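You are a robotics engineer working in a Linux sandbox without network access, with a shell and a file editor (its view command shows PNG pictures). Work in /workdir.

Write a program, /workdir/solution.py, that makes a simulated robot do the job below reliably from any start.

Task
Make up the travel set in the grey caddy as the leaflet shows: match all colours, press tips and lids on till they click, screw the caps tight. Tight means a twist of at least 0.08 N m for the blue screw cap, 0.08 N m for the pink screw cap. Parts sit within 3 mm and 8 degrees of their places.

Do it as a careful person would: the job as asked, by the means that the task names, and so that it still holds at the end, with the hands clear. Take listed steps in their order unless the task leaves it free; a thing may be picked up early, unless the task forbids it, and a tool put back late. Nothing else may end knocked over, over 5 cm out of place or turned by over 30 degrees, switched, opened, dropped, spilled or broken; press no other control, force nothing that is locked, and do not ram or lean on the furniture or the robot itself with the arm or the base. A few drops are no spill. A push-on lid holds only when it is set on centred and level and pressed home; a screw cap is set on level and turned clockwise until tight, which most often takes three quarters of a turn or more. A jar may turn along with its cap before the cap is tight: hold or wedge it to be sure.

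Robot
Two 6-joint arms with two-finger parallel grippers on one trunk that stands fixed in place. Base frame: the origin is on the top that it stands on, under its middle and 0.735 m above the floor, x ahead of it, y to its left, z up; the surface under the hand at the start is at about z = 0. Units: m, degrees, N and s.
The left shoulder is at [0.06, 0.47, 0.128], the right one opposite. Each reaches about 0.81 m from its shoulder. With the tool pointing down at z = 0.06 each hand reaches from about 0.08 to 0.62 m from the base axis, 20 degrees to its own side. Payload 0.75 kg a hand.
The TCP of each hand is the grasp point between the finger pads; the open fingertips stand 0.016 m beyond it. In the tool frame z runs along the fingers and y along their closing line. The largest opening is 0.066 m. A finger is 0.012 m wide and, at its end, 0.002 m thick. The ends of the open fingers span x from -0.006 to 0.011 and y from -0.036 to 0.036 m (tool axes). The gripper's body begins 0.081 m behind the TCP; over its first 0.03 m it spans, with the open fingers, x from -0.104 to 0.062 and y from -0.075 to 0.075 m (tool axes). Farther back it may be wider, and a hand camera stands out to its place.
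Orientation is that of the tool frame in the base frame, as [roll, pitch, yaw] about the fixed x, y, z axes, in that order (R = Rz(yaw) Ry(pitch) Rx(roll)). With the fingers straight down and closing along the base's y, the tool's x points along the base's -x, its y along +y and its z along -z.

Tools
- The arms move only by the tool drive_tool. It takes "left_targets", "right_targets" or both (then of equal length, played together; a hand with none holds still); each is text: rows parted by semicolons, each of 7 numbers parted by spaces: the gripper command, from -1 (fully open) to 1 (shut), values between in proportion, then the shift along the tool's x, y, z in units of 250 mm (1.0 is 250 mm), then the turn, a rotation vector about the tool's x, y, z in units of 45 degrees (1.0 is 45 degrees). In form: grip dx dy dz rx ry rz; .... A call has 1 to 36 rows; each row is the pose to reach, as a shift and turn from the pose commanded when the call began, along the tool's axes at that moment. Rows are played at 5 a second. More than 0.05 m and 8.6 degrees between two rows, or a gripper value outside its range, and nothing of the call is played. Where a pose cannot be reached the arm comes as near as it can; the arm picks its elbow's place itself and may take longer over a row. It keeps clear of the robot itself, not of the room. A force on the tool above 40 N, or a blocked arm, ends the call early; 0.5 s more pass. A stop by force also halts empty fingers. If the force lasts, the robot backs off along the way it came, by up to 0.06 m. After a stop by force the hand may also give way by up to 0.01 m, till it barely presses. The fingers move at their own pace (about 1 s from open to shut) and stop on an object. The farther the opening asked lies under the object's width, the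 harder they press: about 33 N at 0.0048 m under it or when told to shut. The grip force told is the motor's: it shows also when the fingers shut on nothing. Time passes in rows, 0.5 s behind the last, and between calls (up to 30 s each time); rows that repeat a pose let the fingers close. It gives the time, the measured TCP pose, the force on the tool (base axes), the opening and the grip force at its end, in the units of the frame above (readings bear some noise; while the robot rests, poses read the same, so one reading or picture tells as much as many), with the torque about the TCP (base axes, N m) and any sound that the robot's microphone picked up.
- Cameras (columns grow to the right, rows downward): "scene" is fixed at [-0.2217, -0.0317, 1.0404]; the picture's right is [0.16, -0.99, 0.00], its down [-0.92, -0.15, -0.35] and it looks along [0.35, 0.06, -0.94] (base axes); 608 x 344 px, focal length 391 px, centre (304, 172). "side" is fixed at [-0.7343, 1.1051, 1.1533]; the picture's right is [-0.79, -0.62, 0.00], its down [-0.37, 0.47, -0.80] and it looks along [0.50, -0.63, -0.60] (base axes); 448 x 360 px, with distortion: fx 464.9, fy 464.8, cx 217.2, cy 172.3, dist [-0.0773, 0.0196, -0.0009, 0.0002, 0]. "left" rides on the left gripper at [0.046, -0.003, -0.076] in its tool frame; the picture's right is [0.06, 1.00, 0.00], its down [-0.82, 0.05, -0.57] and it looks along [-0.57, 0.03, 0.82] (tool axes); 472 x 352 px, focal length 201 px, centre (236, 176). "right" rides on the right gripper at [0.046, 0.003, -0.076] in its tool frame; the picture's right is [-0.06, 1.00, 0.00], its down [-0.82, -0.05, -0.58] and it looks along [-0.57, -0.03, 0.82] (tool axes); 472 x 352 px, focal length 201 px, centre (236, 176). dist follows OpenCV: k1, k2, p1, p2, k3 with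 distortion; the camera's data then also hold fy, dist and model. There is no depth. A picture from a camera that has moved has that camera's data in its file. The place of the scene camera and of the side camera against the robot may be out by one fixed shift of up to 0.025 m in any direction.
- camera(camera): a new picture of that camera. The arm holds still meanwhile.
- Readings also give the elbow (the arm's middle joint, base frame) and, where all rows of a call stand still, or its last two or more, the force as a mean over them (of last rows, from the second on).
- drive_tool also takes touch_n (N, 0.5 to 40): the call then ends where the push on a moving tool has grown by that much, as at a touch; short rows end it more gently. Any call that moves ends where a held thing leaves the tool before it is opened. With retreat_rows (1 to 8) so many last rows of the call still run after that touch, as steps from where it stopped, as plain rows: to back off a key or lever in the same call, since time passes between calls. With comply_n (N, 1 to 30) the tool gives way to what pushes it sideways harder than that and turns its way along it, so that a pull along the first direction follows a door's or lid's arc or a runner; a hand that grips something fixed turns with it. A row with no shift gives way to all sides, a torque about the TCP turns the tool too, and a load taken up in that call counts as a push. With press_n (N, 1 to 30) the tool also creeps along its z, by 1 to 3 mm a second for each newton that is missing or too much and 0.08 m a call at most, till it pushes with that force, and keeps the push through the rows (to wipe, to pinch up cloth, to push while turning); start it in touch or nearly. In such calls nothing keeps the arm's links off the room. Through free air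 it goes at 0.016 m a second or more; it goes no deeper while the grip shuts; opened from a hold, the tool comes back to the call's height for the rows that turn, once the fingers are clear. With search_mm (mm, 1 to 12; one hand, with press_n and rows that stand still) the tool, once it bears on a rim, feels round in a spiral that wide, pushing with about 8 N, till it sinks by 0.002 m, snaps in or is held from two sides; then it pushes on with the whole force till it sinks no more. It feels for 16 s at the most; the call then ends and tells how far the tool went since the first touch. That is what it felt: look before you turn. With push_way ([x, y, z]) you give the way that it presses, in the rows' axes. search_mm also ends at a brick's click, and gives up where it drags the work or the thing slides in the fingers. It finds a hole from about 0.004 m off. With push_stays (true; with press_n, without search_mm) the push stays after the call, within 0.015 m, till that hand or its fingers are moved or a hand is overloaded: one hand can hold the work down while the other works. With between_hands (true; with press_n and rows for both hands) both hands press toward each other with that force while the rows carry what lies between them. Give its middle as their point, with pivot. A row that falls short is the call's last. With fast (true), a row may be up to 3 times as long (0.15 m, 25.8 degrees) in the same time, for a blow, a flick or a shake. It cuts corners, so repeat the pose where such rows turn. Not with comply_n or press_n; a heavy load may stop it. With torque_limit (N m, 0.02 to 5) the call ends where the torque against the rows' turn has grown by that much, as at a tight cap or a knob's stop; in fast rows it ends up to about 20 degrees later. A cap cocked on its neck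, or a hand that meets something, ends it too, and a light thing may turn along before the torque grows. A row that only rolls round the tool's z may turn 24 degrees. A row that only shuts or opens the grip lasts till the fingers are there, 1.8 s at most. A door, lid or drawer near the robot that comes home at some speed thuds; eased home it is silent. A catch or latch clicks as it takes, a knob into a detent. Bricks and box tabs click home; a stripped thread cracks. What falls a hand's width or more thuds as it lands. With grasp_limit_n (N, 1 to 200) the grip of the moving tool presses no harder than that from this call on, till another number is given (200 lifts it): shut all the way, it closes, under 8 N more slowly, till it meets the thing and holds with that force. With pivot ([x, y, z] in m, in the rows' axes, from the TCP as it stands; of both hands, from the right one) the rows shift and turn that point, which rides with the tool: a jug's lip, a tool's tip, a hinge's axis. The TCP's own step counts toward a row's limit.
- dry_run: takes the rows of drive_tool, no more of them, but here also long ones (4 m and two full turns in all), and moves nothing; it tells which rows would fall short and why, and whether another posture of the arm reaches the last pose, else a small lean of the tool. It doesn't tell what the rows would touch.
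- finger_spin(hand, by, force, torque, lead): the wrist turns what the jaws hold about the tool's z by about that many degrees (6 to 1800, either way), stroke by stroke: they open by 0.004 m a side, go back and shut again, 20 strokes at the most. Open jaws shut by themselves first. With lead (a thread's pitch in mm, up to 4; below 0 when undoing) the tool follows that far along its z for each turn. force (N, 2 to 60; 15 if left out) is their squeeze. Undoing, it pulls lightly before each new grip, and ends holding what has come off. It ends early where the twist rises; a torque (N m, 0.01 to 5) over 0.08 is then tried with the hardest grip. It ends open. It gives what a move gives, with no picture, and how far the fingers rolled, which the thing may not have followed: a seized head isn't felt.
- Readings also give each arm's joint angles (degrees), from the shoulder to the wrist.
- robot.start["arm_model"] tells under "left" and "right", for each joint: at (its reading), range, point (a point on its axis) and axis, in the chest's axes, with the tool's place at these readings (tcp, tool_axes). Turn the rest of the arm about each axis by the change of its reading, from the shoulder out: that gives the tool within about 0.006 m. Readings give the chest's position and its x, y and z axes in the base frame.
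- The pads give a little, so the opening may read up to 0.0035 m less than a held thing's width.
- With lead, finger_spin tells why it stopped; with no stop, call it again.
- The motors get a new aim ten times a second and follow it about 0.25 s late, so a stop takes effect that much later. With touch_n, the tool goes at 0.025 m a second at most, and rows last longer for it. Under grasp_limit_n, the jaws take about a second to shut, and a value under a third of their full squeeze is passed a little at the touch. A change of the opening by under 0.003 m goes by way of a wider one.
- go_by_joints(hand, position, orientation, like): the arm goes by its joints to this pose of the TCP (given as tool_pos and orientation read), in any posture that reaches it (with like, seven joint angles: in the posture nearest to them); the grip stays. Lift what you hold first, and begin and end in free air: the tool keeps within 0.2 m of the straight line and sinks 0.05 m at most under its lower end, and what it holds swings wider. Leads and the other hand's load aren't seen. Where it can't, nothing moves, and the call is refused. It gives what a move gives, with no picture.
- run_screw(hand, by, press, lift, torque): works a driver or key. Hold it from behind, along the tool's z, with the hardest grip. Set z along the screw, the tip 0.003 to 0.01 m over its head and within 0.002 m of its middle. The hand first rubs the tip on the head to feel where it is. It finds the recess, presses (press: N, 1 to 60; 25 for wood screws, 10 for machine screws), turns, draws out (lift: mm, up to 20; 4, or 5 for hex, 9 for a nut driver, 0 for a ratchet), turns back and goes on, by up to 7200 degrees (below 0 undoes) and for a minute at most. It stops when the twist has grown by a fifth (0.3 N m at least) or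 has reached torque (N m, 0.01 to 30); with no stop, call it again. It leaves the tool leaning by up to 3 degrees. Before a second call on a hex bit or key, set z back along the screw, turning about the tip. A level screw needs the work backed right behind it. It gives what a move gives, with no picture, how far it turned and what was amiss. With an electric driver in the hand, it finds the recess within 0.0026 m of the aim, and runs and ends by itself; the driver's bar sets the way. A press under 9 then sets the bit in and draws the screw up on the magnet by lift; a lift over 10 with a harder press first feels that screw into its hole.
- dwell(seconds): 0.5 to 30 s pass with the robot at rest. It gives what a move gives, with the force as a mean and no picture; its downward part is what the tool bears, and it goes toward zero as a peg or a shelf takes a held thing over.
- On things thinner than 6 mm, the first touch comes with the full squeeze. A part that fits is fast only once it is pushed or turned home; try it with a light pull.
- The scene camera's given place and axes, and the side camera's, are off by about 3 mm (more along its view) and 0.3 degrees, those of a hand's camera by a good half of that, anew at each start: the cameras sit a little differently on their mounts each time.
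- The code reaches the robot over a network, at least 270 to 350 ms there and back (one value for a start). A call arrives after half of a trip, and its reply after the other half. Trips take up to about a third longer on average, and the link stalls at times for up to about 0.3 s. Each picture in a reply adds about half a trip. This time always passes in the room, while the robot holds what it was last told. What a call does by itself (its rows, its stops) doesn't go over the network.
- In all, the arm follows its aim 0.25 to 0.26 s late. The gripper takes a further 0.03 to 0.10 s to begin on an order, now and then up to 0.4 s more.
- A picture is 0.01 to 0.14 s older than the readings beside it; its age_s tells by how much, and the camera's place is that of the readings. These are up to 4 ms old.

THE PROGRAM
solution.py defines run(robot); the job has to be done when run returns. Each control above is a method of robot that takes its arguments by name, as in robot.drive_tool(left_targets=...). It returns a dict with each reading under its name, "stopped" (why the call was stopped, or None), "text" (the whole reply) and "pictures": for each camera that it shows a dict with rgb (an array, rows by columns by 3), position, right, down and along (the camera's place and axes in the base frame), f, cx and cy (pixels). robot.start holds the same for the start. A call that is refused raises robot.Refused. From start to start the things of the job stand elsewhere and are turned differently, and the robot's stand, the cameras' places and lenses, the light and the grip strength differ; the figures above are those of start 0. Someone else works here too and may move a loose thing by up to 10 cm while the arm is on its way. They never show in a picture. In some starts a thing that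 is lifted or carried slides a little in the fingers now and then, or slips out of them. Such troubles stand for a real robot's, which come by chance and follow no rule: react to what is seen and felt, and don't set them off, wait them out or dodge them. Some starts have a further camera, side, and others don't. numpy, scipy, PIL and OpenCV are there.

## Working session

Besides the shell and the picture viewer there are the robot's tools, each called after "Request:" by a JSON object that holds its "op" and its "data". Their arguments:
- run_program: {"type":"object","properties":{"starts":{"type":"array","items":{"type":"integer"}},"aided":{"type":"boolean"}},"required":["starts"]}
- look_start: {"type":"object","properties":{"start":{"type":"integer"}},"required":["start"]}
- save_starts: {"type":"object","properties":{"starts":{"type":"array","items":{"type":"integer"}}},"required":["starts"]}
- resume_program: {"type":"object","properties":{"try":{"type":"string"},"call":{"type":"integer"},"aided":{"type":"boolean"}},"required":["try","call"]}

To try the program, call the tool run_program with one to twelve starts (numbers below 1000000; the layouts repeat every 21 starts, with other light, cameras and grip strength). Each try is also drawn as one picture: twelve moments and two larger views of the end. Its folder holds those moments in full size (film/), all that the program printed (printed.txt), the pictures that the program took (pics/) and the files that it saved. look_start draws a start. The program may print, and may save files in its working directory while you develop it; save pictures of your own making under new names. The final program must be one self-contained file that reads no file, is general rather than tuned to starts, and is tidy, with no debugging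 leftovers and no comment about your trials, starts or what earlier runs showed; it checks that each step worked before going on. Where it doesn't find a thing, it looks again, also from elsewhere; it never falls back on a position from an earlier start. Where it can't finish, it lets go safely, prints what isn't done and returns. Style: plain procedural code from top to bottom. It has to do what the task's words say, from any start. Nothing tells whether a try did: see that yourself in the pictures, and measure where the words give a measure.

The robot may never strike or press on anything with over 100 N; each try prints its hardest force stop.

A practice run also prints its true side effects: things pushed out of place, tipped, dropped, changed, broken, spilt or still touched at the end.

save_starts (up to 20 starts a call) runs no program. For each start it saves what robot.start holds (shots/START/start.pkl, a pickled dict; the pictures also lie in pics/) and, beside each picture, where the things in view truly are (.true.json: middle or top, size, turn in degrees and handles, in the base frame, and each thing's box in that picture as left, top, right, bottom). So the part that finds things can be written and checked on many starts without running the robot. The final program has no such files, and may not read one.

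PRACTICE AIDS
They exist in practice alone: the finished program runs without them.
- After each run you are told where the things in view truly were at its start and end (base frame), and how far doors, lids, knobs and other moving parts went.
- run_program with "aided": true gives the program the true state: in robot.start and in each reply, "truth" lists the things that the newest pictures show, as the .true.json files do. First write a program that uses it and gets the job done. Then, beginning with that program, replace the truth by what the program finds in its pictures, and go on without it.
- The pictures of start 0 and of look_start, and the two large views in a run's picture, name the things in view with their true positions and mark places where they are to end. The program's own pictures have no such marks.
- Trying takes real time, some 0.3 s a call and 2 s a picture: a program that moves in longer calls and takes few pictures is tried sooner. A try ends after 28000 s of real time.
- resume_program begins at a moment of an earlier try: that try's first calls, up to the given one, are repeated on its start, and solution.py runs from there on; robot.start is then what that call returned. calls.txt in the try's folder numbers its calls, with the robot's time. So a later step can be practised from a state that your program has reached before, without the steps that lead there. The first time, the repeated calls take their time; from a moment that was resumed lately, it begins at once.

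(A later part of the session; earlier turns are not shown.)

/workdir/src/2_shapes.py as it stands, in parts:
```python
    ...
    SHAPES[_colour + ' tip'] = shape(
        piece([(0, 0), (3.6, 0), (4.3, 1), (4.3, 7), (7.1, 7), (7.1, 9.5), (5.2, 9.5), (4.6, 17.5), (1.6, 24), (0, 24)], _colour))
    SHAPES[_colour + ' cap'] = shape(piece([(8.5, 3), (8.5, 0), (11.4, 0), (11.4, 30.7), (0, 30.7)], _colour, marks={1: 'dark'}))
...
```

```bash
cd /workdir && sed -n 1,290p src/7_handle.py
```

```text
# ---------------------------------------------------------------- keeping track

# Per part: what it goes into or onto, where it sits there, and how far that lies under the mouth.
SEATS = {'blue bottle': ('caddy', (*POCKETS['blue bottle'], 8), 20), 'pink bottle': ('caddy', (*POCKETS['pink bottle'], 8), 20),
         'blue tip': ('blue bottle', (0, 0, 59), 7), 'pink tip': ('pink bottle', (0, 0, 59), 7),
         'blue cap': ('blue bottle', (0, 0, 55), 13.5), 'pink cap': ('pink bottle', (0, 0, 55), 13.5),
         'case': ('caddy', (*POCKETS['case'], 22), 6),
         'green lid': ('case', (*WELLS['green lid'], 9), 8), 'white lid': ('case', (*WELLS['white lid'], 9), 8),
         'mirror': ('caddy', (*POCKETS['mirror'], 10), 18), 'applicator': ('caddy', (*POCKETS['applicator'], 8), 20)}
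SNAPPING = ('tip', 'lid')
SEARCH_GRID = np.mgrid[0:0.37:0.18, -0.425:0.43:0.17, 0:1].reshape(3, -1).T

# How each part stands: 'lost', 'loose', 'started' (in its seat, but not home or not fast) or 'done'.
status = {}


def seat_of(name):
    host, spot, _ = SEATS[name]
    return place[host] @ shift(*np.array(spot) * MM)


def turn_in_seat(name):
    """The nearest turn about its axis with which the part fits its seat."""
    angle, step = heading(inverse(seat_of(name)) @ place[name]), SYMMETRY.get(kind(name), 0) * DEG
    return np.round(angle / step) * step if step else angle


def move_with_riders(name, frame):
    for rider, (host, _, _) in SEATS.items():
        if host == name and status[rider] in ('started', 'done'):
            move_with_riders(rider, frame @ inverse(place[name]) @ place[rider])
    place[name] = pose(Rotation.from_matrix(frame[:3, :3]).as_matrix(), frame[:3, 3])


def refit_caddy(view):
    """Finds the caddy again, near its place or wherever it has got to; tells whether it showed."""
    before = place['caddy']
    for afar in (False, True):
        if afar:
            found = caddy_in(view, least=0.35)
            if not found:
                break
            move_with_riders('caddy', found['pose'])
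        level = upright(raised(place['caddy'], -place['caddy'][Z, 3]))
        found = fit('caddy', level, [view], (3, 3, 1, 0.4, 0.4, 2), start=place['caddy'], reaches=(8, 5, 3, 2, 1.5))
        dbg('  caddy', afar, found['share'], found['count'], found['move'])
        if found['share'] > 0.55 and found['count'] > 40:
            move_with_riders('caddy', found['pose'])
            return True
    move_with_riders('caddy', before)
    return False


def sight_seat(name, view):
    """Finds the caddy and, within the play of its pocket, what the part goes onto; tells whether they showed."""
    host = SEATS[name][0]
    if not refit_caddy(view):
        return False
    if host != 'caddy':
        found = fit(host, seat_of(host) @ turn(Z, turn_in_seat(host)), [view], (0.25, 0.25, 0.1, 0.5, 0.5, 0.5), reaches=(4, 3, 2, 1.5))
        dbg('  host', host, found['share'], found['count'], found['move'])
        move_with_riders(host, found['pose'])
    return True


def height_in_seat(name, view):
    """How far above home the part stands in its seat; None if it doesn't show there."""
    if status.get(SEATS[name][0], 'done') != 'done' or not sight_seat(name, view):
        return None
    seat = seat_of(name) @ turn(Z, turn_in_seat(name) if name in place else 0)
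    if edge_on(name, seat, view):
        return None
    sliding = kind(name) not in ('cap', *SNAPPING)
    sway = 2 if sliding else 0.7
    trials = [fit(name, raised(seat, height * MM), [view], (0.4, 0.4, 1.5, sway, sway, 0.6), reaches=(3, 2, 1.5))
              for height in np.arange(0, 0.75 * SEATS[name][2], 3)]
    found = max(trials, key=lambda trial: trial['count'] * trial['share'])
    if sliding and found['count'] * found['share'] < 1.3 * trials[0]['count'] * trials[0]['share'] + 4:
        found = trials[0]
    free = fit(name, found['pose'], [view], (3, 3, 3, 6, 6, 6), centre_of(name, found['pose']), reaches=(6, 4, 3, 2, 1.5))
    dbg('  in seat', name, found['share'], found['count'], 'free', free['count'], free['move'], offset(found['pose'], seat) / [MM, MM, MM, DEG, DEG, DEG])
    if found['share'] < (0.55 if sliding else 0.4) or found['count'] < 8 or free['count'] > 1.4 * found['count'] + 8:
        return None
    move_with_riders(name, found['pose'])
    return found['pose'][Z, 3] - seat[Z, 3]


def judge(name, view, leeway=3.5):
    """Sets the part's status if it shows in its seat; tells whether it does."""
    height = height_in_seat(name, view)
    if height is not None:
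        home_will_do = kind(name) not in ('cap', *SNAPPING)
        status[name] = 'done' if name in session['fast'] or home_will_do and height < leeway * MM else 'started'
    return height is not None


def convincing(found):
    return bool(found) and found['share'] > max(0.5, 0.95 - found['filled']) and found['filled'] > 0.2 and found['count'] > 12


def review(name, view):
    """Brings a loose part's place up to date as far as this view shows it; tells whether it lay as thought."""
    frames = shift(*np.mgrid[-10:11:2, -10:11:2, 0:1].reshape(3, -1) * MM) @ place[name]
    starts = place[name], frames[coverage(name, frames, [view], [evidence(view, name)], 3)[0].argmax()]
    trials = [fit(name, frame, [view], (3, 3, 1, 0.5, 0.5, 2), centre_of(name, frame), reaches=(4, 3, 2, 1.5)) for frame in starts]
    found = trials[0] if trials[0]['share'] > 0.65 else max(trials, key=lambda trial: trial['count'])
    dbg('  review', name, found['share'], found['count'], offset(found['pose'], place[name])[:3] / MM)
    if trials[0]['total'] < 12:
        return True
    if found['share'] > 0.45:
        place[name] = found['pose']
        return True
    found = locate(name, [view])
    if convincing(found):
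        place[name] = found['pose']
    else:
        status[name] = 'lost'
    return False


def review_around(point, view):
    """Reviews the loose parts near the point; tells whether they all lay as thought."""
    held = arms[view['hand']]['part']
    near = [name for name in SEATS if status[name] == 'loose' and name != held and length((place[name][:3, 3] - point)[:2]) < 0.13]
    return all([review(name, view) for name in near])


def refit_held(hand, view):
    """Notices where the part has slid or swung in the fingers; each counts only if it fits far better."""
    arm = arms[hand]
    name, expected = arm['part'], view['tool'] @ arm['anchor']
    pivot = view['tool'] @ shift(PAD_MIDDLE, 0, 0.011)
    best = fit(name, expected, [view], (0.3, 0.3, 0.1, 0.1, 0.2, 0.3), pivot, reaches=(3, 2, 1.5))
    dbg('  held', name, best['share'], best['count'], best['move'])
    for play, swings in ((0.2, (0,)), (6, (-14, 0, 14))):
        starts = [pivot @ shift(z=slide * MM) @ turn(Y, swing * DEG) @ inverse(pivot) @ expected for slide in (0, 4, 8) for swing in swings]
        trials = [fit(name, expected, [view], (2, 0.3, 4, 0.2, play, 1), pivot, start, (7, 5, 3, 2, 1.5))
                  for start in (starts if best['share'] < 0.55 else [expected])]
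        slid = max(trials, key=lambda trial: trial['count'])
        if slid['count'] > 1.3 * best['count'] + 8:
            dbg('  SLID', slid['share'], slid['count'], slid['move'])
            best, arm['anchor'] = slid, inverse(view['tool']) @ slid['pose']
    place[name], arm['hold'] = best['pose'], inverse(view['tool']) @ best['pose']


def side_looks(hand, tool):
    """Views from either side of a tool pose, which itself has the mirror edge-on."""
    for side in (1, -1):
        goal = overhead(hand, tool @ shift(y=0.05 * side), arms[hand]['opening'])
        if within_range(goal) and plan_path(hand, arms[hand]['q'], goal, arms[hand]['opening']):
            travel(hand, goal)
            yield look(hand)


def look_at(point, taken):
    """A new view of the point, or None if no hand gets there."""
    for hand, q in viewpoints(point, taken)[:4]:
        try:
            park(other_hand(hand))
            travel(hand, q, OPEN)
            stay(hand)
            return look(hand)
        except Trouble:
            continue
    return None


def hunt(name):
    """Looks for a lost part from several sides: first round where it last was, then all over the table."""
    last = middle_of(name, dropped(name, place[name])) if name in place else place['caddy'][:3, 3]
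    points = [last] * 3 + sorted(SEARCH_GRID, key=lambda point: length(point - last))
    views, checked = [], [last]
    while points:
        point = points.pop(0)
        view = look_at(point, views)
        if not view:
            continue
        views.append(view)
        if length(point - place['caddy'][:3, 3]) < 0.15 and judge(name, view):
            return
        review_around(point, view)
        found = locate(name, views)
        dbg('  hunt', name, point / MM, found and (middle_of(name, found['pose']) / MM, found['share'], found['filled'], found['count'], found['views']))
        if convincing(found) and found['views'] > 1:
            place[name], status[name] = found['pose'], 'loose'
            session['fast'].discard(name)
            return
        if found and found['share'] > 0.35 and length(middle_of(name, found['pose']) - checked).min() > 0.03:
            checked.append(middle_of(name, found['pose']))
            points[:0] = checked[-1:] * 2
    raise Trouble('the %s is not to be seen' % name)


# ---------------------------------------------------------------- handling parts

# Per kind of part, on its way in: its tilt, how far its low edge starts short of the wall, how far that edge stands out,
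# the push against the wall, how deep it is led then, the least depth at which it is truly in, and where its corner points.
ENTRIES = {'bottle': (9, 2.2, 16, 1.0, 5, 15, 45), 'tip': (13, 1.6, 4.2, 0.7, 5, 3, 0), 'cap': (5, -1.2, 11, 0.5, 8, 4.7, 0),
           'case': (7, 2.5, 33, 1.0, 5, 3.3, 45), 'lid': (7, -2, 14.5, 0.9, 5, 3.5, 0),
           'mirror': (13, 4.2, 22.6, 0.9, 5, 10, 25), 'applicator': (12, 2, 5.9, 0.8, 5, 13, 0)}
ENTRY_UNITS = np.array([DEG, MM, MM, 1, MM, MM, DEG])
CAP_PINCH, CAP_OPENING, CAP_STEP = (-2.5, 21, 8, 23), 0.034, 24 * DEG
# A cap is tight when it resists by this much more than it does while running down its thread.
TIGHT_TWIST = 0.095


def grasp_pose(name, plan):
    return place[name] @ inverse(hold_of(plan['pinch'], plan['slant'], plan['spin']))


def between_pads(name, hold, plan):
    """A part's pose in the tool once the pads have squared it up."""
    pinch = np.array([plan['pinch'][0], 0, plan['pinch'][1]]) * MM
    own = rotated(inverse(hold), [0, 1, 0]) * [1, 1, 0]
    if kind(name) in ('bottle', 'mirror'):
        own = np.round(own)
    twist = np.cross(rotated(hold, unit(own)), [0, 1, 0])
    return nudged(hold @ shift(*pinch), np.r_[0, -mapped(hold, pinch)[Y], 0, twist]) @ shift(*-pinch)


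def sight_part(name, views):
    """Finds the part again in the close views on the way to it; those from before it has moved are dropped."""
    if status[name] == 'started':
        seen = any([height_in_seat(name, view) is not None for view in views])
    else:
        found = fit_loose(name, place[name], views, (7, 5, 3, 2, 1.5))
        if len(views) > 1 and name != 'mirror':
            kept = fit(name, found['pose'], views[-1:], (0.5, 0.5, 0.5, 0.2, 0.2, 0.5), centre_of(name, found['pose']), reaches=(3, 2, 1.5))
            latest = fit_loose(name, found['pose'], views[-1:], (9, 7, 5, 3, 2, 1.5))
            if latest['count'] > 1.35 * kept['count'] + 8:
                dbg('  MOVED', kept['count'], latest['count'])
                found, views[:] = latest, views[-1:]
        dbg('  loose', name, found['share'], found['count'], offset(found['pose'], place[name]) / [MM, MM, MM, DEG, DEG, DEG], 'tilt', lean(found['pose']) / DEG)
        seen = found['share'] > 0.4
        place[name] = found['pose'] if seen else place[name]
    if not seen:
        status[name] = 'lost'
        raise Trouble('the %s is not where it was' % name)


def shut_on(name, plan):
    hand = plan['hand']
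    arm = arms[hand]
    stay(hand, 0.0)
    dbg('  gripped', arm['width'] / MM)
    if not -4 < arm['width'] / MM - plan['pinch'][3] < 1.5 or arm['width'] < 0.3 * MM:
        status[name] = 'lost'
        raise Trouble('the fingers have missed the %s' % name)
    hold = between_pads(name, inverse(tool_pose(hand)) @ place[name], plan)
    dbg('  hold', offset(hold, hold_of(plan['pinch'], plan['slant'], plan['spin'])) / [MM, MM, MM, DEG, DEG, DEG])
    arm.update(part=name, hold=hold, anchor=hold, grip=arm['width'], origin=place[name])


def grip(name, plan):
    """Closes in on the part, looking again at each stage, and shuts the fingers on it."""
    hand, planned = plan['hand'], grasp_pose(name, plan)
    session['tried'].append((name, planned))
    park(other_hand(hand))
    travel(hand, overhead(hand, planned @ shift(z=-0.04), plan['opening']), plan['opening'])
    view = look(hand)
    if length(place[name][:3, 3] - place['caddy'][:3, 3]) < 0.14:
        refit_caddy(view)
    if not review_around(place[name][:3, 3], view):
        raise Trouble('things near the %s have moved' % name)
    views = list(side_looks(hand, planned @ shift(z=-0.04))) if name == 'mirror' else []
    travel(hand, joints_for(hand, grasp_pose(name, plan) @ shift(z=-0.04)))
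    for back in (0.016, 0):
        views.append(look(hand))
        sight_part(name, views)
        change = offset(grasp_pose(name, plan), planned)
        if length(change[:3]) > 0.015 or length(change[3:]) > 12 * DEG:
            raise Trouble('the %s lies otherwise than it seemed' % name)
        glide(hand, grasp_pose(name, plan) @ shift(z=-back))
    trim(hand, grasp_pose(name, plan), [PAD_MIDDLE, 0, 0.012], 0.9 * MM, 3)
    sight_part(name, views + [look(hand)])
    if arms[hand]['push'] > 9 or length((grasp_pose(name, plan) - tool_pose(hand))[:3, 3]) > 0.006:
        raise Trouble('the fingers do not get round the %s' % name)
    shut_on(name, plan)


def open_up(hand, opening):
    follow(hand, arms[hand]['q'][None], free=False)
    arms[hand]['part'] = None
    stay(hand, opening)


def let_go(hand, opening):
    open_up(hand, opening)
```

```bash
cd /workdir && sed -n 291,570p src/7_handle.py
```

```text
    glide(hand, raised(tool_pose(hand), 0.04))


def set_down(hand, goal):
    """Leaves the held part at the goal."""
    arm = arms[hand]
    name = arm['part']
    travel(hand, overhead(hand, raised(goal, 0.025) @ inverse(arm['hold']), arm['width']))
    view = look(hand)
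    refit_held(hand, view)
    if not review_around(goal[:3, 3], view) and distance(mapped(goal, SHAPES[name]['hull']), all_but(name, 'table', *HOLDERS), 0.02).min() < 0.02:
        raise Trouble('the place for the %s is taken' % name)
    travel(hand, joints_for(hand, raised(goal, 0.025) @ inverse(arm['hold'])))
    glide(hand, raised(goal, 0.004) @ inverse(arm['hold']), 0.04)
    for level in (0, -1.5, -3):
        bear(hand, raised(goal, level * MM), -UP, 2)
        dbg('  down', offset(place[name], goal) / [MM, MM, MM, DEG, DEG, DEG], arm['push'])
        if arm['push'] > 2.5:
            break
    let_go(hand, min(arm['width'] + 0.012, OPEN))
    place[name] = goal
    review(name, look(hand))


def mouth_of(name, plan):
    return seat_of(name) @ shift(z=SEATS[name][2] * MM) @ turn(Z, plan['turn'])


def sunk(name):
    return seat_of(name)[Z, 3] + SEATS[name][2] * MM - place[name][Z, 3]


def leaning(mouth, way, back, height, tilt):
    return nudged(mouth, np.r_[height * UP - back * way, tilt * np.cross(UP, way)])


def outward(hand, point):
    """The level direction in which the arm is stiffest."""
    return unit((point - SHOULDER[hand]) * [1, 1, 0])


def ways_in(name, plan):
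    """Directions in which the part may lean on its way in, the best first."""
    hand, mouth = plan['hand'], mouth_of(name, plan)
    tilt, back, *_, corner = ENTRIES[kind(name)] * ENTRY_UNITS
    stiff = outward(hand, mouth[:3, 3])
    if corner:
        ways = rotated(turn(Z, np.array([corner, -corner, np.pi + corner, np.pi - corner])), mouth[:3, X])
    else:
        ways = rotated(turn(Z, np.arange(0, 360, 30) * DEG), stiff)
    seated = raised(mouth, -SEATS[name][2] * MM)
    tools = np.array([[leaning(mouth, way, back, height, tilt) for height in (0.02, 0.001)] + [seated] for way in ways]) @ inverse(arms[hand]['hold'])
    costs = comfort(hand, tools, arms[hand]['width'], all_but(name), 3) + 2 * (1 - abs(ways @ stiff)) - 0.3 * ways @ stiff * np.sign(back)
    if not np.isfinite(costs).any():
        raise Trouble('the %s cannot go in as it is held' % name)
    return ways[np.argsort(costs)[:np.isfinite(costs).sum()]]


def hover(name, plan, way, height):
    """The tool pose that holds the part's low edge this high over the mouth."""
    tilt, back, reach = (ENTRIES[kind(name)] * ENTRY_UNITS)[:3]
    return leaning(mouth_of(name, plan), way, back, reach * np.sin(tilt) + height, tilt) @ inverse(arms[plan['hand']]['hold'])


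def sight_work(hand):
    """Looks at the held part and at its seat."""
    view = look(hand)
    refit_held(hand, view)
    if not sight_seat(arms[hand]['part'], view):
        raise Trouble('the caddy does not show')


def lead_in(name, plan, way):
    """Dips the part's low edge into the mouth, slides it to the wall, and straightens it on the way down."""
    hand, mouth = plan['hand'], mouth_of(name, plan)
    tilt, back, _, strength, depth = (ENTRIES[kind(name)] * ENTRY_UNITS)[:5]
    slide, stiff = way * np.sign(back), outward(hand, mouth[:3, 3])
    push = strength * (slide + 1.2 * stiff * (slide @ stiff))
    dbg('  hover', rel(name, plan, way))
    for level in np.array([0, -1.5, -3]) * MM:
        bear(hand, leaning(mouth, way, back, level, tilt), -2 * UP, 2 if level else 3)
        dbg('  dip', rel(name, plan, way), arms[hand]['push'])
        if arms[hand]['push'] > 2.4:
            break
    bear(hand, leaning(mouth, way, 0, level, tilt), push - 2 * UP, 4)
    dbg('  slide', rel(name, plan, way), arms[hand]['push'])
    bear(hand, raised(mouth, level - 0.001), push - 2.5 * UP, 5)
    dbg('  straight', rel(name, plan, way), arms[hand]['push'])
    bear(hand, raised(mouth, -depth), 0.2 * push - UP, 3)
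    dbg('  sink', rel(name, plan, way), arms[hand]['push'])


def lower(name, plan):
    """Takes the part on down toward its seat till it meets resistance."""
    hand, depth = plan['hand'], SEATS[name][2] * MM
    for level in np.r_[np.arange(sunk(name) + 0.005, depth - 0.002, 0.005), depth]:
        if kind(name) in ('cap', *SNAPPING) or arms[hand]['push'] > 6:
            break
        bear(hand, raised(mouth_of(name, plan), -level), -(3 if level == depth else 1) * UP, 2)
        dbg('  lower', rel(name, plan), arms[hand]['push'])


def insert(name, plan):
    """Brings the held part over its seat and into it."""
    hand = plan['hand']
    arm = arms[hand]
    over_nozzle = 0.017 * (kind(name) == 'cap')
    travel(hand, overhead(hand, hover(name, plan, ways_in(name, plan)[0], 0.022 + over_nozzle), arm['width']))
    before = place['caddy']
    sight_work(hand)
    if length(place['caddy'][:3, 3] - before[:3, 3]) > 0.012:
        travel(hand, overhead(hand, hover(name, plan, ways_in(name, plan)[0], 0.022 + over_nozzle), arm['width']))
        sight_work(hand)
    ways = ways_in(name, plan)
    dbg('  way', ways[0], outward(hand, seat_of(name)[:3, 3]))
    if sunk(name) < -0.04 - over_nozzle:
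        travel(hand, joints_for(hand, hover(name, plan, ways[0], 0.02 + over_nozzle)))
    if over_nozzle:
        trim(hand, hover(name, plan, ways[0], over_nozzle + 0.004), arm['hold'][:3, 3], 1.2 * MM)
    for attempt in range(5):
        way = ways[attempt // 2 % len(ways)]
        glide(hand, hover(name, plan, way, 0.005), 0.04)
        sight_work(hand)
        trim(hand, hover(name, plan, way, 0.004 if over_nozzle else 0.003), arm['hold'][:3, 3], 0.9 * MM)
        lead_in(name, plan, way)
        if sunk(name) > 2.5 * MM:
            lower(name, plan)
        if sunk(name) > ENTRIES[kind(name)][5] * MM or 'snap' in session['heard']:
            return
        glide(hand, raised(tool_pose(hand), max(sunk(name), 0) + 0.005))
    raise Trouble('the %s does not go in' % name)


def press_home(name, plan):
    """Presses a tip or lid till it clicks, lets go of the part and looks how it stands."""
    hand = plan['hand']
    status[name] = 'started'
    for force in (7, 12, 18, 24, 29):
        if kind(name) in SNAPPING and 'snap' not in session['heard']:
            bear(hand, raised(mouth_of(name, plan), -sunk(name)), -force * UP, 3)
            dbg('  press', force, rel(name, plan), arms[hand]['push'])
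    if kind(name) in SNAPPING and 'snap' in session['heard']:
        session['fast'].add(name)
    leeway = 3.5 if sunk(name) > (SEATS[name][2] - 3) * MM else 1.5
    let_go(hand, plan['release'])
    if not any(judge(name, view, leeway) for view in (side_looks(hand, tool_pose(hand)) if name == 'mirror' else [look(hand)])):
        status[name] = 'done' if name in session['fast'] else 'lost'


def deliver(name, aside=False):
    """Takes a loose part to its seat, or to a better place."""
    plan = plan_for(name, aside)
    dbg('PLAN', name, plan and {key: value for key, value in plan.items() if key != 'pinch'}, plan and plan['pinch'][:4], 'from', middle_of(name, place[name]) / MM, lean(place[name]) / DEG)
    if not plan:
        raise Trouble('no hand can take the %s' % name)
    hand = plan['hand']
    grip(name, plan)
    glide(hand, raised(tool_pose(hand), 0.03))
    refit_held(hand, look(hand))
    session['heard'] = ''
    if 'stop' in plan:
        session['moved'].append(name)
        set_down(hand, plan['stop'] @ turn(Z, plan['turn']))
    else:
        insert(name, plan)
        press_home(name, plan)


def push_again(name):
    """Grips a part that has stuck on its way in and pushes it on; if that fails, it is to be put in anew."""
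    grasps = [grasp for hand in HANDS for grasp in grasps_of(name, place[name], hand, all_but(name), 2)]
    if not grasps:
        raise Trouble('no hand can take the %s' % name)
    plan = min(grasps, key=lambda grasp: grasp['cost'])
    grip(name, plan)
    plan.update(turn=turn_in_seat(name), release=plan['opening'])
    session['heard'] = ''
    lower(name, plan)
    press_home(name, plan)
    if status[name] == 'started':
        status[name] = 'loose'


def free_arc(name):
    """The hand that can turn the cap farthest in one stroke, the cap's heading at the start, and the number of steps."""
    hold, best = hold_of(CAP_PINCH, 0, 0), (None, 0, 0)
    for hand in sorted(HANDS, key=parked):
        q = np.tile(joints_for(hand, upright(place[name]) @ inverse(hold)), (27, 1))
        q[:, 5] = -SIDE[hand] * np.linspace(-13, 13, 27) * CAP_STEP / 2
        tools = tool_pose(hand, q)
        good = comfort(hand, np.stack([tools, raised(tools, 0.04)], 1), CAP_OPENING, all_but(name, name.replace('cap', 'tip'))) < 5
        for first in np.flatnonzero(good):
            steps = (np.r_[good[first:], False].argmin() - 1) // 2
            if steps > best[2] + 2 * (best[0] not in (None, hand)):
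                best = hand, heading(tools[first] @ hold), steps
    return best


def twist_by(hand, axis, angle):
    """Turns the held cap clockwise about this upright axis while pressing it down."""
    cap = place[arms[hand]['part']]
    bear(hand, shift(*axis[:2], cap[Z, 3]) @ turn(Z, heading(cap) - angle), -5 * UP, int(np.ceil(abs(angle) / (8.1 * DEG))))
    dbg('  twist', heading(cap) / DEG, (place[arms[hand]['part']][:3, 3] - axis) / MM, arms[hand]['twist'], arms[hand]['push'], arms[hand]['width'] / MM)


def stroke(hand, steps, twists):
    """Turns the held cap on by so many steps; tells whether it has come tight."""
    arm = arms[hand]
    axis = place[arm['part']][:3, 3]
    for _ in range(steps):
        twist_by(hand, axis, CAP_STEP)
        tight = np.median(twists) + TIGHT_TWIST
        if arm['twist'] > tight - 0.02:
            twist_by(hand, axis, CAP_STEP / 3)
            if arm['twist'] > tight:
                return True
        twists.append(arm['twist'])
        if length((place[arm['part']][:3, 3] - axis)[:2]) > 0.004 or not within_range(arm['q'] + [0, 0, 0, 0, 0, -SIDE[hand] * 1.5 * CAP_STEP]):
            break
    return False


def screw(name):
    """Turns a cap that sits on its neck, stroke by stroke, till it is tight."""
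    hand, first, steps = free_arc(name)
    dbg('SCREW', name, hand, first / DEG, steps)
    if not hand:
        raise Trouble('no hand can turn the %s' % name)
    plan = {'hand': hand, 'pinch': CAP_PINCH, 'slant': 0, 'spin': 0, 'opening': CAP_OPENING}
    arm, twists = arms[hand], [0.06]
    place[name] = shift(*place[name][:3, 3]) @ turn(Z, first)
    grip(name, plan)
    for _ in range(int(np.ceil(60 / steps))):
        axis, start = place[name][:2, 3], arm['q'][5]
        tight = stroke(hand, steps, twists)
        if tight:
            break
        open_up(hand, CAP_OPENING)
        place[name] = shift(*axis, place[name][Z, 3]) @ turn(Z, first)
        back = np.r_[arm['aim'][:5], start]
        play(hand, rows_along(hand, [arm['aim'], back], 0.05, 22 * DEG) + [back], fast=True)
        glide(hand, grasp_pose(name, plan))
        trim(hand, grasp_pose(name, plan), [0, 0, 0.012], 0.9 * MM, 3)
        shut_on(name, plan)
    let_go(hand, CAP_OPENING)
    height = height_in_seat(name, look(hand))
    dbg('  tight', tight, height)
    if height is None:
        status[name] = 'lost'
    if not tight or height is not None and height > 2.5 * MM:
        raise Trouble('the %s does not come tight' % name)
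    session['fast'].add(name)
    status[name] = 'done'


def recover(hand):
    """Frees the hand after a trouble; a loose part that it still holds goes back to where it came from."""
    arm = arms[hand]
    name = arm['part']
    if name and status[name] == 'loose' and holding(hand):
        for back in (True, False):
            try:
                glide(hand, raised(tool_pose(hand), 0.03 * back))
                return set_down(hand, arm['origin'] if back else dropped(name, place[name]))
            except Trouble as trouble:
                dbg('  while putting back:', trouble)
                if not arm['part'] or not holding(hand):
                    break
    if name:
        status[name] = 'lost'
        place[name] = place[name] if holding(hand) else dropped(name, place[name])
    try:
        if arm['part'] or arm['opening'] == 0:
            arm['part'] = None
            stay(hand, min(arm['width'] + 0.012, OPEN))
        low = clearance(hand, arm['q'], arm['width'], {'table': pose()}, None, SAFE_HEIGHT)[0]
        if low < SAFE_HEIGHT - 0.01:
            glide(hand, raised(tool_pose(hand), min(SAFE_HEIGHT - low, 0.04)))
    except Trouble as trouble:
        print(trouble)
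```

```bash
cd /workdir && cat mock.py && cat t59.py && cat build.sh && cat dev/rec.py dev/aid.py
```

```text
"Runs the job logic on a perfect stand-in robot with stubbed vision."
from t37 import *
import solution as S
from solution import *
import os,traceback
VERB=os.environ.get('V')
lines=[]
S.dbg=(lambda *a:print(*a)) if VERB else (lambda *a: lines.append(a) if a and a[0] in('TROUBLE','PLAN','SCREW','  while putting back:') else 0)
class Fake:
    class Refused(Exception): pass
    def __init__(s): s.q={h:arms[h]['q'].copy() for h in HANDS};s.cmd={h:forward(h,resting_aim(h,s.q[h],0)) for h in HANDS};s.w={h:OPEN for h in HANDS};s.t=0;s.obj=0;s.text='';s.turned=0;s.twist=0.05;s.calls=0
    def reply(s):
        r={'stopped':None,'text':s.text};s.text='';s.calls+=1
        for h in HANDS:
            T=forward(h,s.q[h]);r.update({h+'_tool_pos':T[:3,3],h+'_orientation':Rotation.from_matrix(T[:3,:3]).as_euler('xyz',degrees=True),h+'_joint angles':np.insert(s.q[h]/DEG,2,0),h+'_grip_width':s.w[h],h+'_ft_force':np.zeros(3),h+'_torque':np.array([0,0,s.twist])})
        return r
    def settle(s,h):
        a=backward(h,s.cmd[h]);q=a.copy();b=arms[h]['bias'];arms[h]['bias']=np.zeros(6)
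        for _ in range(3): q=q+a-resting_aim(h,q,0)
        arms[h]['bias']=b;old=s.q[h];q=q-np.clip(q-old,-FRICTION_BAND,FRICTION_BAND)
        n=arms[h]['part']
        if n and status[n]!='done':
            T=tool_pose(h,q)@arms[h]['hold']
            if SEATS[n][0] in place and length((T-seat_of(n))[:2,3])<0.012:
                floor=seat_of(n)[2,3]+(max(0,6.5*MM*(1-s.turned/720)) if kind(n)=='cap' else 0)
                if T[2,3]<floor:
                    if kind(n) in('tip','lid') and floor-T[2,3]>0.004: s.text='heard: snap'
                    q=joints_for(h,raised(T,floor-T[2,3])@inverse(arms[h]['hold']))
                if kind(n)=='cap': s.turned+=abs(q[5]-old[5])/DEG*(status[n]=='started');s.twist=0.2 if s.turned>720 else 0.05
            if kind(n)!='cap' or status[n]=='loose': s.turned=0;s.twist=0.05
        s.q[h]=q
    def go_by_joints(s,hand,position,like,orientation):
        s.cmd[hand]=pose(Rotation.from_euler('xyz',orientation,degrees=True).as_matrix(),position);s.settle(hand);s.t+=2;return s.reply()
    def drive_tool(s,fast=False,**k):
        (key,text),=k.items();h=key.split('_')[0];rows=np.array([r.split() for r in text.split(';')],float);assert 1<=len(rows)<=36 and np.isfinite(rows).all()
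        Ts=pose(Rotation.from_rotvec(rows[:,4:]*45,degrees=True).as_matrix(),rows[:,1:4]*0.25);last=pose()
        for T in Ts:
            o=offset(T,last);last=T
            if length(o[:3])>0.05*(3 if fast else 1) or length(o[3:])>8.6*DEG*(3 if fast else 1): raise s.Refused('step')
        s.cmd[h]=s.cmd[h]@Ts[-1];o=(1-rows[-1,0])/2*OPEN;s.w[h]=o if o>1e-4 else s.obj;s.settle(h);s.t+=0.85+0.2*len(rows);return s.reply()
def fake_look(hand):
    session['robot'].t+=0.5;session['looks']=session.get('looks',0)+1
    return {'hand':hand,'tool':tool_pose(hand),'camera':tool_pose(hand)@arms[hand]['mount']}
real_fit=S.fit
def fake_fit(name,expected,views,*a,**k): return {'pose':expected,'share':0.9,'count':50.,'total':55.,'move':np.zeros(6)}
real_shut=S.shut_on
def shut(name,plan): session['robot'].obj=(plan['pinch'][3]-1.3)*MM;real_shut(name,plan)
real={n:getattr(S,n) for n in('look','fit','evidence','coverage','shut_on')}
for k in map(int,sys.argv[1:]):
    for n,f in real.items(): setattr(S,n,f)
    log,V=calibrated(S,RUNS[k],40);place.update(pickle.load(open('v/place_%d.pkl'%k,'rb')));status.update(dict.fromkeys(SEATS,'loose'))
    S.look=fake_look;S.fit=fake_fit;S.evidence=lambda *a:0;S.coverage=lambda n,f,*a:(-length(f[...,:3,3]-place[n][:3,3]),np.ones(f.shape[:-2]));S.shut_on=shut
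    for h in HANDS: arms[h].update(q=home(h),sure=False)
    R=session['robot']=Fake();lines.clear();t0=time.time()
    try:
        S.make_up_set()
        for h in HANDS: park(h)
    except Exception: traceback.print_exc()
    print(k,'sim %.0f s, %d calls, %d looks, cpu %.0f'%(R.t,R.calls,session['looks'],time.time()-t0),[n for n in status if status[n]!='done'],[l[1:] for l in lines if l[0] not in('PLAN','SCREW')],[l[2::2] for l in lines if l[0]=='SCREW'],flush=True)
import sys,re;sys.path.insert(0,'dev')
from snap import *
import solution as S,snap
from solution import *
np.set_printoptions(precision=1)
# replays sight_part over each approach of a run
for run in sys.argv[1:]:
    txt=open('runs/%s/dbg.txt'%run).read().split('PLAN ')[1:]
    for ep in txt:
        ms=list(re.finditer(r'\[(\d+) \d+\]   loose (\w+ ?[a-z]*) \d',ep))
        if not ms: continue
        n=ms[0][2];views=[];T=None;out=[]
        for m in ms:
            v=at(S,run,int(m[1]));views.append(v)
            if T is not None: place[n]=T
            old=place[n];lines=[];S.dbg=lambda *a:lines.append(a)
            try: sight_part(n,views)
            except Trouble: pass
            T=place[n];l=lines[-1];out.append('%s%.2f t%.0f d%s'%('MOVED ' if len(lines)>1 else '',l[2],lean(T)/DEG,(middle_of(n,T)-middle_of(n,old))*1000))
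        t=v['truth'][n];d=np.r_[place['caddy'][:2,3]-v['truth']['caddy']['centre'][:2],0]
        print(run[9:],ms[0][1],n[:10].ljust(10),'|'.join(out),'ERR',(middle_of(n,T)-d-t['centre'])*1000,t.get('tilt',0))
#!/bin/bash
# usage: build.sh [extra files]  -> solution.py
cd /workdir; cat src/[0-9]_*.py "$@" > solution.py; python -m py_compile solution.py && wc -l solution.py


# ======== development only
import pickle as _pickle, time as _time, traceback as _tb
_out = []
_snap = {}
def _fmt(x):
    if isinstance(x, np.ndarray): return '[' + ' '.join('%.1f' % v for v in (x.ravel() if x.ndim < 2 else np.r_[x[:3, 3] * 1000, lean(x) / DEG])) + ']'
    if isinstance(x, float): return '%.2f' % x
    if isinstance(x, dict): return ' '.join('%s=%s' % (k, _fmt(v)) for k, v in x.items())
    if isinstance(x, (tuple, list)): return '(' + ' '.join(map(_fmt, x)) + ')'
    return str(x)
def dbg(*a):
    s = ' '.join(map(_fmt, a))
    if _out:
        print('[%d %.0f]' % (len(_out[1]) - 1, _out[2][0]), s, file=_out[0], flush=True)
    else:
        print(s)
def _slim(r):
    r = dict(r)
    if r.get('pictures'):
        r['pictures'] = {k: {a: b for a, b in p.items() if a != 'rgb'} for k, p in r['pictures'].items()}
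    return r
class _Rec:
    def __init__(s, robot):
        s.r = robot; s.start = robot.start; s.Refused = robot.Refused
    def __getattr__(s, name):
        def call(**k):
            try:
                r = getattr(s.r, name)(**k)
            except s.r.Refused as e:
                dbg('REFUSED', name, str(e)[:300]); _out[3].append((len(_out[1]), name, str(e))); raise
            _out[1].append((name, k, _slim(r)))
            if name == 'camera':
                _snap[len(_out[1]) - 1] = _pickle.loads(_pickle.dumps((place, status, arms)))
            _out[2][0] = r.get('t', _out[2][0])
            extra = [l for l in r['text'].split('\n') if l and not l.startswith(('left_', 'right_', 'chest', 't:', 'right joints', 'left joints'))]
            if name != 'camera' and (extra or r['stopped']) and not (name == 'dry_run' and 'short' not in r['text']):
                dbg('   >', name, ' | '.join(extra)[:400])
            return r
        return call
_job = run
def run(robot):
    _out[:] = [open('dbg.txt', 'w'), [('start', {}, dict(robot.start))], [0.0], []]
    t0, c0 = _time.time(), _time.process_time()
    try:
        (globals().get('experiment') or _job)(_Rec(robot))
    except Exception:
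        dbg(_tb.format_exc()); print(_tb.format_exc()[-600:])
    dbg('real %.0f cpu %.0f' % (_time.time() - t0, _time.process_time() - c0))
    _pickle.dump(_snap, open('snap.pkl', 'wb'))
    _pickle.dump((_out[1], _out[3]), open('log.pkl', 'wb'))

NAMES={'travel caddy':'caddy','flat lens case':'case','pocket mirror':'mirror','lens applicator':'applicator','travel set leaflet':'leaflet','first travel set parts board':'left board','second travel set parts board':'right board'}
def short(n): return NAMES.get(n) or n.split()[0]+' '+n.split()[-1]
def all_truth():
    d={}
    for e in _out[1] if _out else ():
        for t in e[2].get('truth') or []: d[short(t['name'])]=t
    return d
def rel(name,plan,way=np.array([1.,0,0])):
    o=offset(place[name],mouth_of(name,plan));A=np.array([way,np.cross(UP,way),[0,0,1]]);return np.r_[A@o[:3]/MM,A@o[3:]/DEG]
def dbg_truth(name):
    tr=all_truth()
    if name in tr and 'caddy' in tr:
        c=tr['caddy'];t=tr[name];p=mapped(inverse(shift(*c['centre'][:2],0)@turn(Z,c['yaw']*DEG)),np.array(t['centre'],float))/MM
        dbg('  TRUTH',name,status[name],'in caddy',p[:2],t['foot_top_z'],'yaw',t['yaw']-c['yaw'],'tilt',t.get('tilt',0))
def dbg_checkpoint(tag):
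    if not _out: return
    dbg('CHECKPOINT',tag,'call',len(_out[1])-1)
    _pickle.dump((arms,place,status,{k:v for k,v in session.items() if k not in('robot',)}),open('ck_%s.pkl'%tag.replace(' ','_'),'wb'))
def restore(robot,run,tag):
    a,p,st,s=_pickle.load(open('/workdir/runs/%s/ck_%s.pkl'%(run,tag.replace(' ','_')),'rb'))
    arms.update(a);place.clear();place.update(p);status.update(st);session.update(s,robot=robot)
```

```bash
cd /workdir && python t59.py 019_start0 019_start1 019_start2 019_start3 2>&1 | grep tip | cut -c1-220; sed -i 's/(7.1, 7), (7.1, 9.5)/(7.35, 7), (7.35, 9.5)/' src/2_shapes.py && ./build.sh dev/rec.py dev/aid.py && python t59.py 019_start0 019_start1 019_start2 019_start3 2>&1 | grep tip | cut -c1-220
```

```text
0 115 blue tip   0.88 t0 d[0.3 0.  1. ]|0.91 t0 d[-0.   0.2  0.5]|0.82 t0 d[-0.  -0.1 -0.5] ERR [2.2 1.  1.6] 0
0 141 pink tip   0.83 t0 d[0.8 0.1 1.7]|0.72 t0 d[ 0.2 -0.   0.2]|0.59 t0 d[-0.2 -0.  -0.8] ERR [3.3 0.1 3.5] 0
1 110 blue tip   0.86 t0 d[-0.1  0.1  0.4]|0.86 t0 d[0.1 0.2 0.5]|0.79 t0 d[0.  0.1 0. ] ERR [2.  0.4 1.6] 0
1 140 pink tip   0.71 t0 d[-0.6  0.3  0.8]|0.74 t0 d[-0.1  0.2  1.1] ERR [1.8 1.4 3.7] 0
1 147 pink tip   0.76 t0 d[ 0.4  1.  -0.2]|0.77 t0 d[ 0.1  0.1 -0.8] ERR [2.  1.4 2.5] 0
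1 154 pink tip   0.76 t0 d[0.1 0.1 0.8]|0.74 t0 d[-0.   0.4  1.4] ERR [1.9 1.4 4.4] 0
1 161 pink tip   0.83 t0 d[ 0.4  1.2 -2.5]|0.81 t0 d[-0.  -0.1  0.5] ERR [2.  0.9 3.2] 0
1 170 pink tip   0.76 t0 d[0.6 0.4 1. ]|0.85 t0 d[-0.1  0.2  1.2] ERR [2.2 1.5 4.5] 0
1 177 pink tip   0.78 t0 d[ 0.3  1.1 -1.7]|0.76 t0 d[-0.2  0.2 -0.7] ERR [2.  1.5 2.7] 0
1 611 pink tip   0.76 t0 d[-0.1  0.4  1.2]|0.87 t0 d[0.  0.2 1.3] ERR [1.7 2.3 4.6] 0
1 618 pink tip   0.78 t0 d[ 0.   0.8 -2.1]|0.79 t0 d[-0.   0.1  0.3] ERR [1.7 2.2 3.3] 0
1 625 pink tip   0.78 t0 d[0.5 0.3 1. ]|0.82 t0 d[-0.2  0.1  0.5] ERR [1.8 2.2 3.9] 0
2 109 blue tip   0.75 t0 d[ 0.4 -0.2  1.8]|0.83 t0 d[ 0.4 -0.   1.1]|0.75 t0 d[ 0.1 -0.  -0.2] ERR [ 0.8 -0.2  3.5] 0
2 136 pink tip   0.85 t0 d[ 0.2 -0.1  1.6]|0.77 t0 d[0.4 0.1 0.7]|0.71 t0 d[-0.1  0.1 -0.6] ERR [0.4 0.2 3.1] 0
3 112 blue tip   0.83 t0 d[ 0.6 -0.3  0.2]|0.74 t0 d[ 0.   0.1 -0.3]|0.76 t0 d[ 0.1  0.1 -0.2] ERR [2.9 0.7 1.7] 0
3 138 pink tip   0.87 t0 d[ 0.2  0.2 -0.4]|0.81 t0 d[-0.  -0.1 -0.5]|0.79 t0 d[-0.7 -0.   1.4] ERR [ 1.2 -0.9  2.7] 0
2170 solution.py
0 115 blue tip   0.88 t0 d[ 0.2 -0.8 -1.4]|0.91 t0 d[-0.   0.2  0.8]|0.86 t0 d[-0.1 -0.1 -0.5] ERR [ 2.1  0.1 -0.5] 0
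0 141 pink tip   0.86 t0 d[ 0.1  0.1 -0.4]|0.77 t0 d[0.2 0.  0.3]|0.65 t0 d[-0.1 -0.  -0.4] ERR [2.6 0.1 1.8] 0
1 110 blue tip   0.87 t0 d[-0.5 -0.6 -1.7]|0.85 t0 d[0.  0.1 0.3]|0.85 t0 d[0.  0.1 0.1] ERR [ 1.5 -0.4 -0.6] 0
1 140 pink tip   0.69 t0 d[-0.6 -0.1 -1.7]|0.74 t0 d[-0.   0.3  0.9] ERR [1.9 1.1 1.1] 0
1 147 pink tip   0.76 t0 d[ 0.5  0.6 -2.9]|0.75 t0 d[ 0.1 -0.1 -0.4] ERR [2.1 0.9 0.2] 0
1 154 pink tip   0.76 t0 d[ 0.1 -0.3 -1.8]|0.73 t0 d[0.  0.5 1. ] ERR [1.9 1.2 1.3] 0
1 161 pink tip   0.83 t0 d[ 0.6  1.4 -5. ]|0.83 t0 d[ 0.   0.1 -0. ] ERR [2.1 1.2 0.2] 0
1 170 pink tip   0.77 t0 d[ 0.6  0.  -1.4]|0.87 t0 d[-0.1  0.3  0.7] ERR [2.2 1.3 1.7] 0
1 177 pink tip   0.78 t0 d[ 0.3  0.8 -4. ]|0.79 t0 d[-0.2 -0.  -0.7] ERR [2.  1.1 0.5] 0
1 611 pink tip   0.79 t0 d[-0.1  0.1 -1.4]|0.86 t0 d[0.1 0.3 0.9] ERR [1.8 2.1 1.6] 0
1 618 pink tip   0.78 t0 d[ 0.1  0.6 -4.6]|0.78 t0 d[-0.  -0.   0.2] ERR [1.7 1.7 0.5] 0
1 625 pink tip   0.78 t0 d[ 0.5  0.1 -1.5]|0.85 t0 d[-0.1  0.2  0.1] ERR [1.9 2.  1.2] 0
2 109 blue tip   0.82 t0 d[-0.2 -0.2 -0.1]|0.82 t0 d[0.2 0.1 0.9]|0.77 t0 d[ 0.2 -0.   0.3] ERR [-0.  -0.   1.8] 0
2 136 pink tip   0.86 t0 d[-0.6 -0.  -0.5]|0.78 t0 d[0.3 0.1 0.8]|0.74 t0 d[-0.1  0.  -0.5] ERR [-0.5  0.3  1.2] 0
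3 112 blue tip   0.81 t0 d[-0.3 -0.5 -1.3]|0.77 t0 d[-0.1  0.1 -0.4]|0.78 t0 d[0.2 0.1 0.1] ERR [1.9 0.4 0.3] 0
3 138 pink tip   0.87 t0 d[ 1.   0.4 -2.6]|0.82 t0 d[-0.  -0.1 -0.3]|0.77 t0 d[-0.5  0.   1.4] ERR [ 2.1 -0.7  0.8] 0
```

```bash
cd /workdir && sed -i 's/(7.35, 7), (7.35, 9.5)/(7.4, 7), (7.4, 9.5)/' src/2_shapes.py && ./build.sh dev/rec.py dev/aid.py && (OMP_NUM_THREADS=1 OPENBLAS_NUM_THREADS=1 timeout 560 python mock.py 0 1 2 3 4 5 6 7 8 9 > /tmp/m1.txt 2>&1 & OMP_NUM_THREADS=1 OPENBLAS_NUM_THREADS=1 timeout 560 python mock.py 10 11 12 13 14 15 16 17 18 19 > /tmp/m2.txt 2>&1; wait); cat /tmp/m1.txt /tmp/m2.txt | grep -v "^[a-z]* [a-z]*: " | cut -c1-420
```

```text
2170 solution.py
0 sim 639 s, 349 calls, 109 looks, cpu 32 [] [] [('left', np.int64(13)), ('left', np.int64(13))]
1 sim 605 s, 331 calls, 101 looks, cpu 20 [] [] [('left', np.int64(13)), ('left', np.int64(13))]
2 sim 619 s, 335 calls, 102 looks, cpu 21 [] [] [('left', np.int64(13)), ('left', np.int64(13))]
3 sim 625 s, 335 calls, 102 looks, cpu 20 [] [] [('right', np.int64(13)), ('left', np.int64(13))]
4 sim 607 s, 332 calls, 101 looks, cpu 24 [] [] [('left', np.int64(13)), ('left', np.int64(13))]
5 sim 680 s, 366 calls, 114 looks, cpu 55 [] [('blue tip', Trouble('there is no free way for the left arm'))] [('left', np.int64(13)), ('left', np.int64(13))]
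6 sim 675 s, 367 calls, 116 looks, cpu 26 [] [('pink bottle', Trouble('there is no free way for the left arm'))] [('left', np.int64(13)), ('left', np.int64(13))]
7 sim 676 s, 362 calls, 113 looks, cpu 42 [] [('blue tip', Trouble('there is no free way for the left arm')), ('pink tip', Trouble('there is no free way for the left arm'))] [('left', np.int64(13)), ('left', np.int64(13))]
8 sim 616 s, 332 calls, 101 looks, cpu 18 [] [] [('left', np.int64(13)), ('left', np.int64(13))]
9 sim 641 s, 348 calls, 106 looks, cpu 27 [] [('blue tip', Trouble('there is no free way for the left arm'))] [('left', np.int64(13)), ('left', np.int64(13))]
10 sim 666 s, 362 calls, 115 looks, cpu 44 [] [] [('left', np.int64(13)), ('left', np.int64(13))]
11 sim 610 s, 332 calls, 101 looks, cpu 21 [] [] [('left', np.int64(13)), ('left', np.int64(13))]
12 sim 681 s, 366 calls, 114 looks, cpu 36 [] [('blue tip', Trouble('there is no free way for the left arm'))] [('left', np.int64(13)), ('left', np.int64(13))]
13 sim 673 s, 364 calls, 114 looks, cpu 31 [] [] [('left', np.int64(13)), ('left', np.int64(13))]
14 sim 676 s, 363 calls, 113 looks, cpu 31 [] [('blue tip', Trouble('there is no free way for the left arm'))] [('left', np.int64(13)), ('right', np.int64(13))]
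15 sim 639 s, 345 calls, 106 looks, cpu 41 [] [('pink tip', Trouble('there is no free way for the left arm')), ('pink tip', Trouble('there is no free way for the left arm'))] [('left', np.int64(13)), ('left', np.int64(13))]
16 sim 613 s, 334 calls, 102 looks, cpu 19 [] [] [('left', np.int64(13)), ('left', np.int64(13))]
17 sim 667 s, 364 calls, 114 looks, cpu 36 [] [('blue tip', Trouble('there is no free way for the left arm'))] [('left', np.int64(13)), ('left', np.int64(13))]
18 sim 709 s, 381 calls, 121 looks, cpu 45 [] [('pink tip', Trouble('there is no free way for the left arm')), ('pink tip', Trouble('there is no free way for the left arm')), ('pink tip', Trouble('there is no free way for the left arm')), ('pink tip', Trouble('there is no free way for the left arm'))] [('left', np.int64(13)), ('left', np.int64(13))]
19 sim 607 s, 334 calls, 101 looks, cpu 30 [] [] [('left', np.int64(13)), ('right', np.int64(13))]
```

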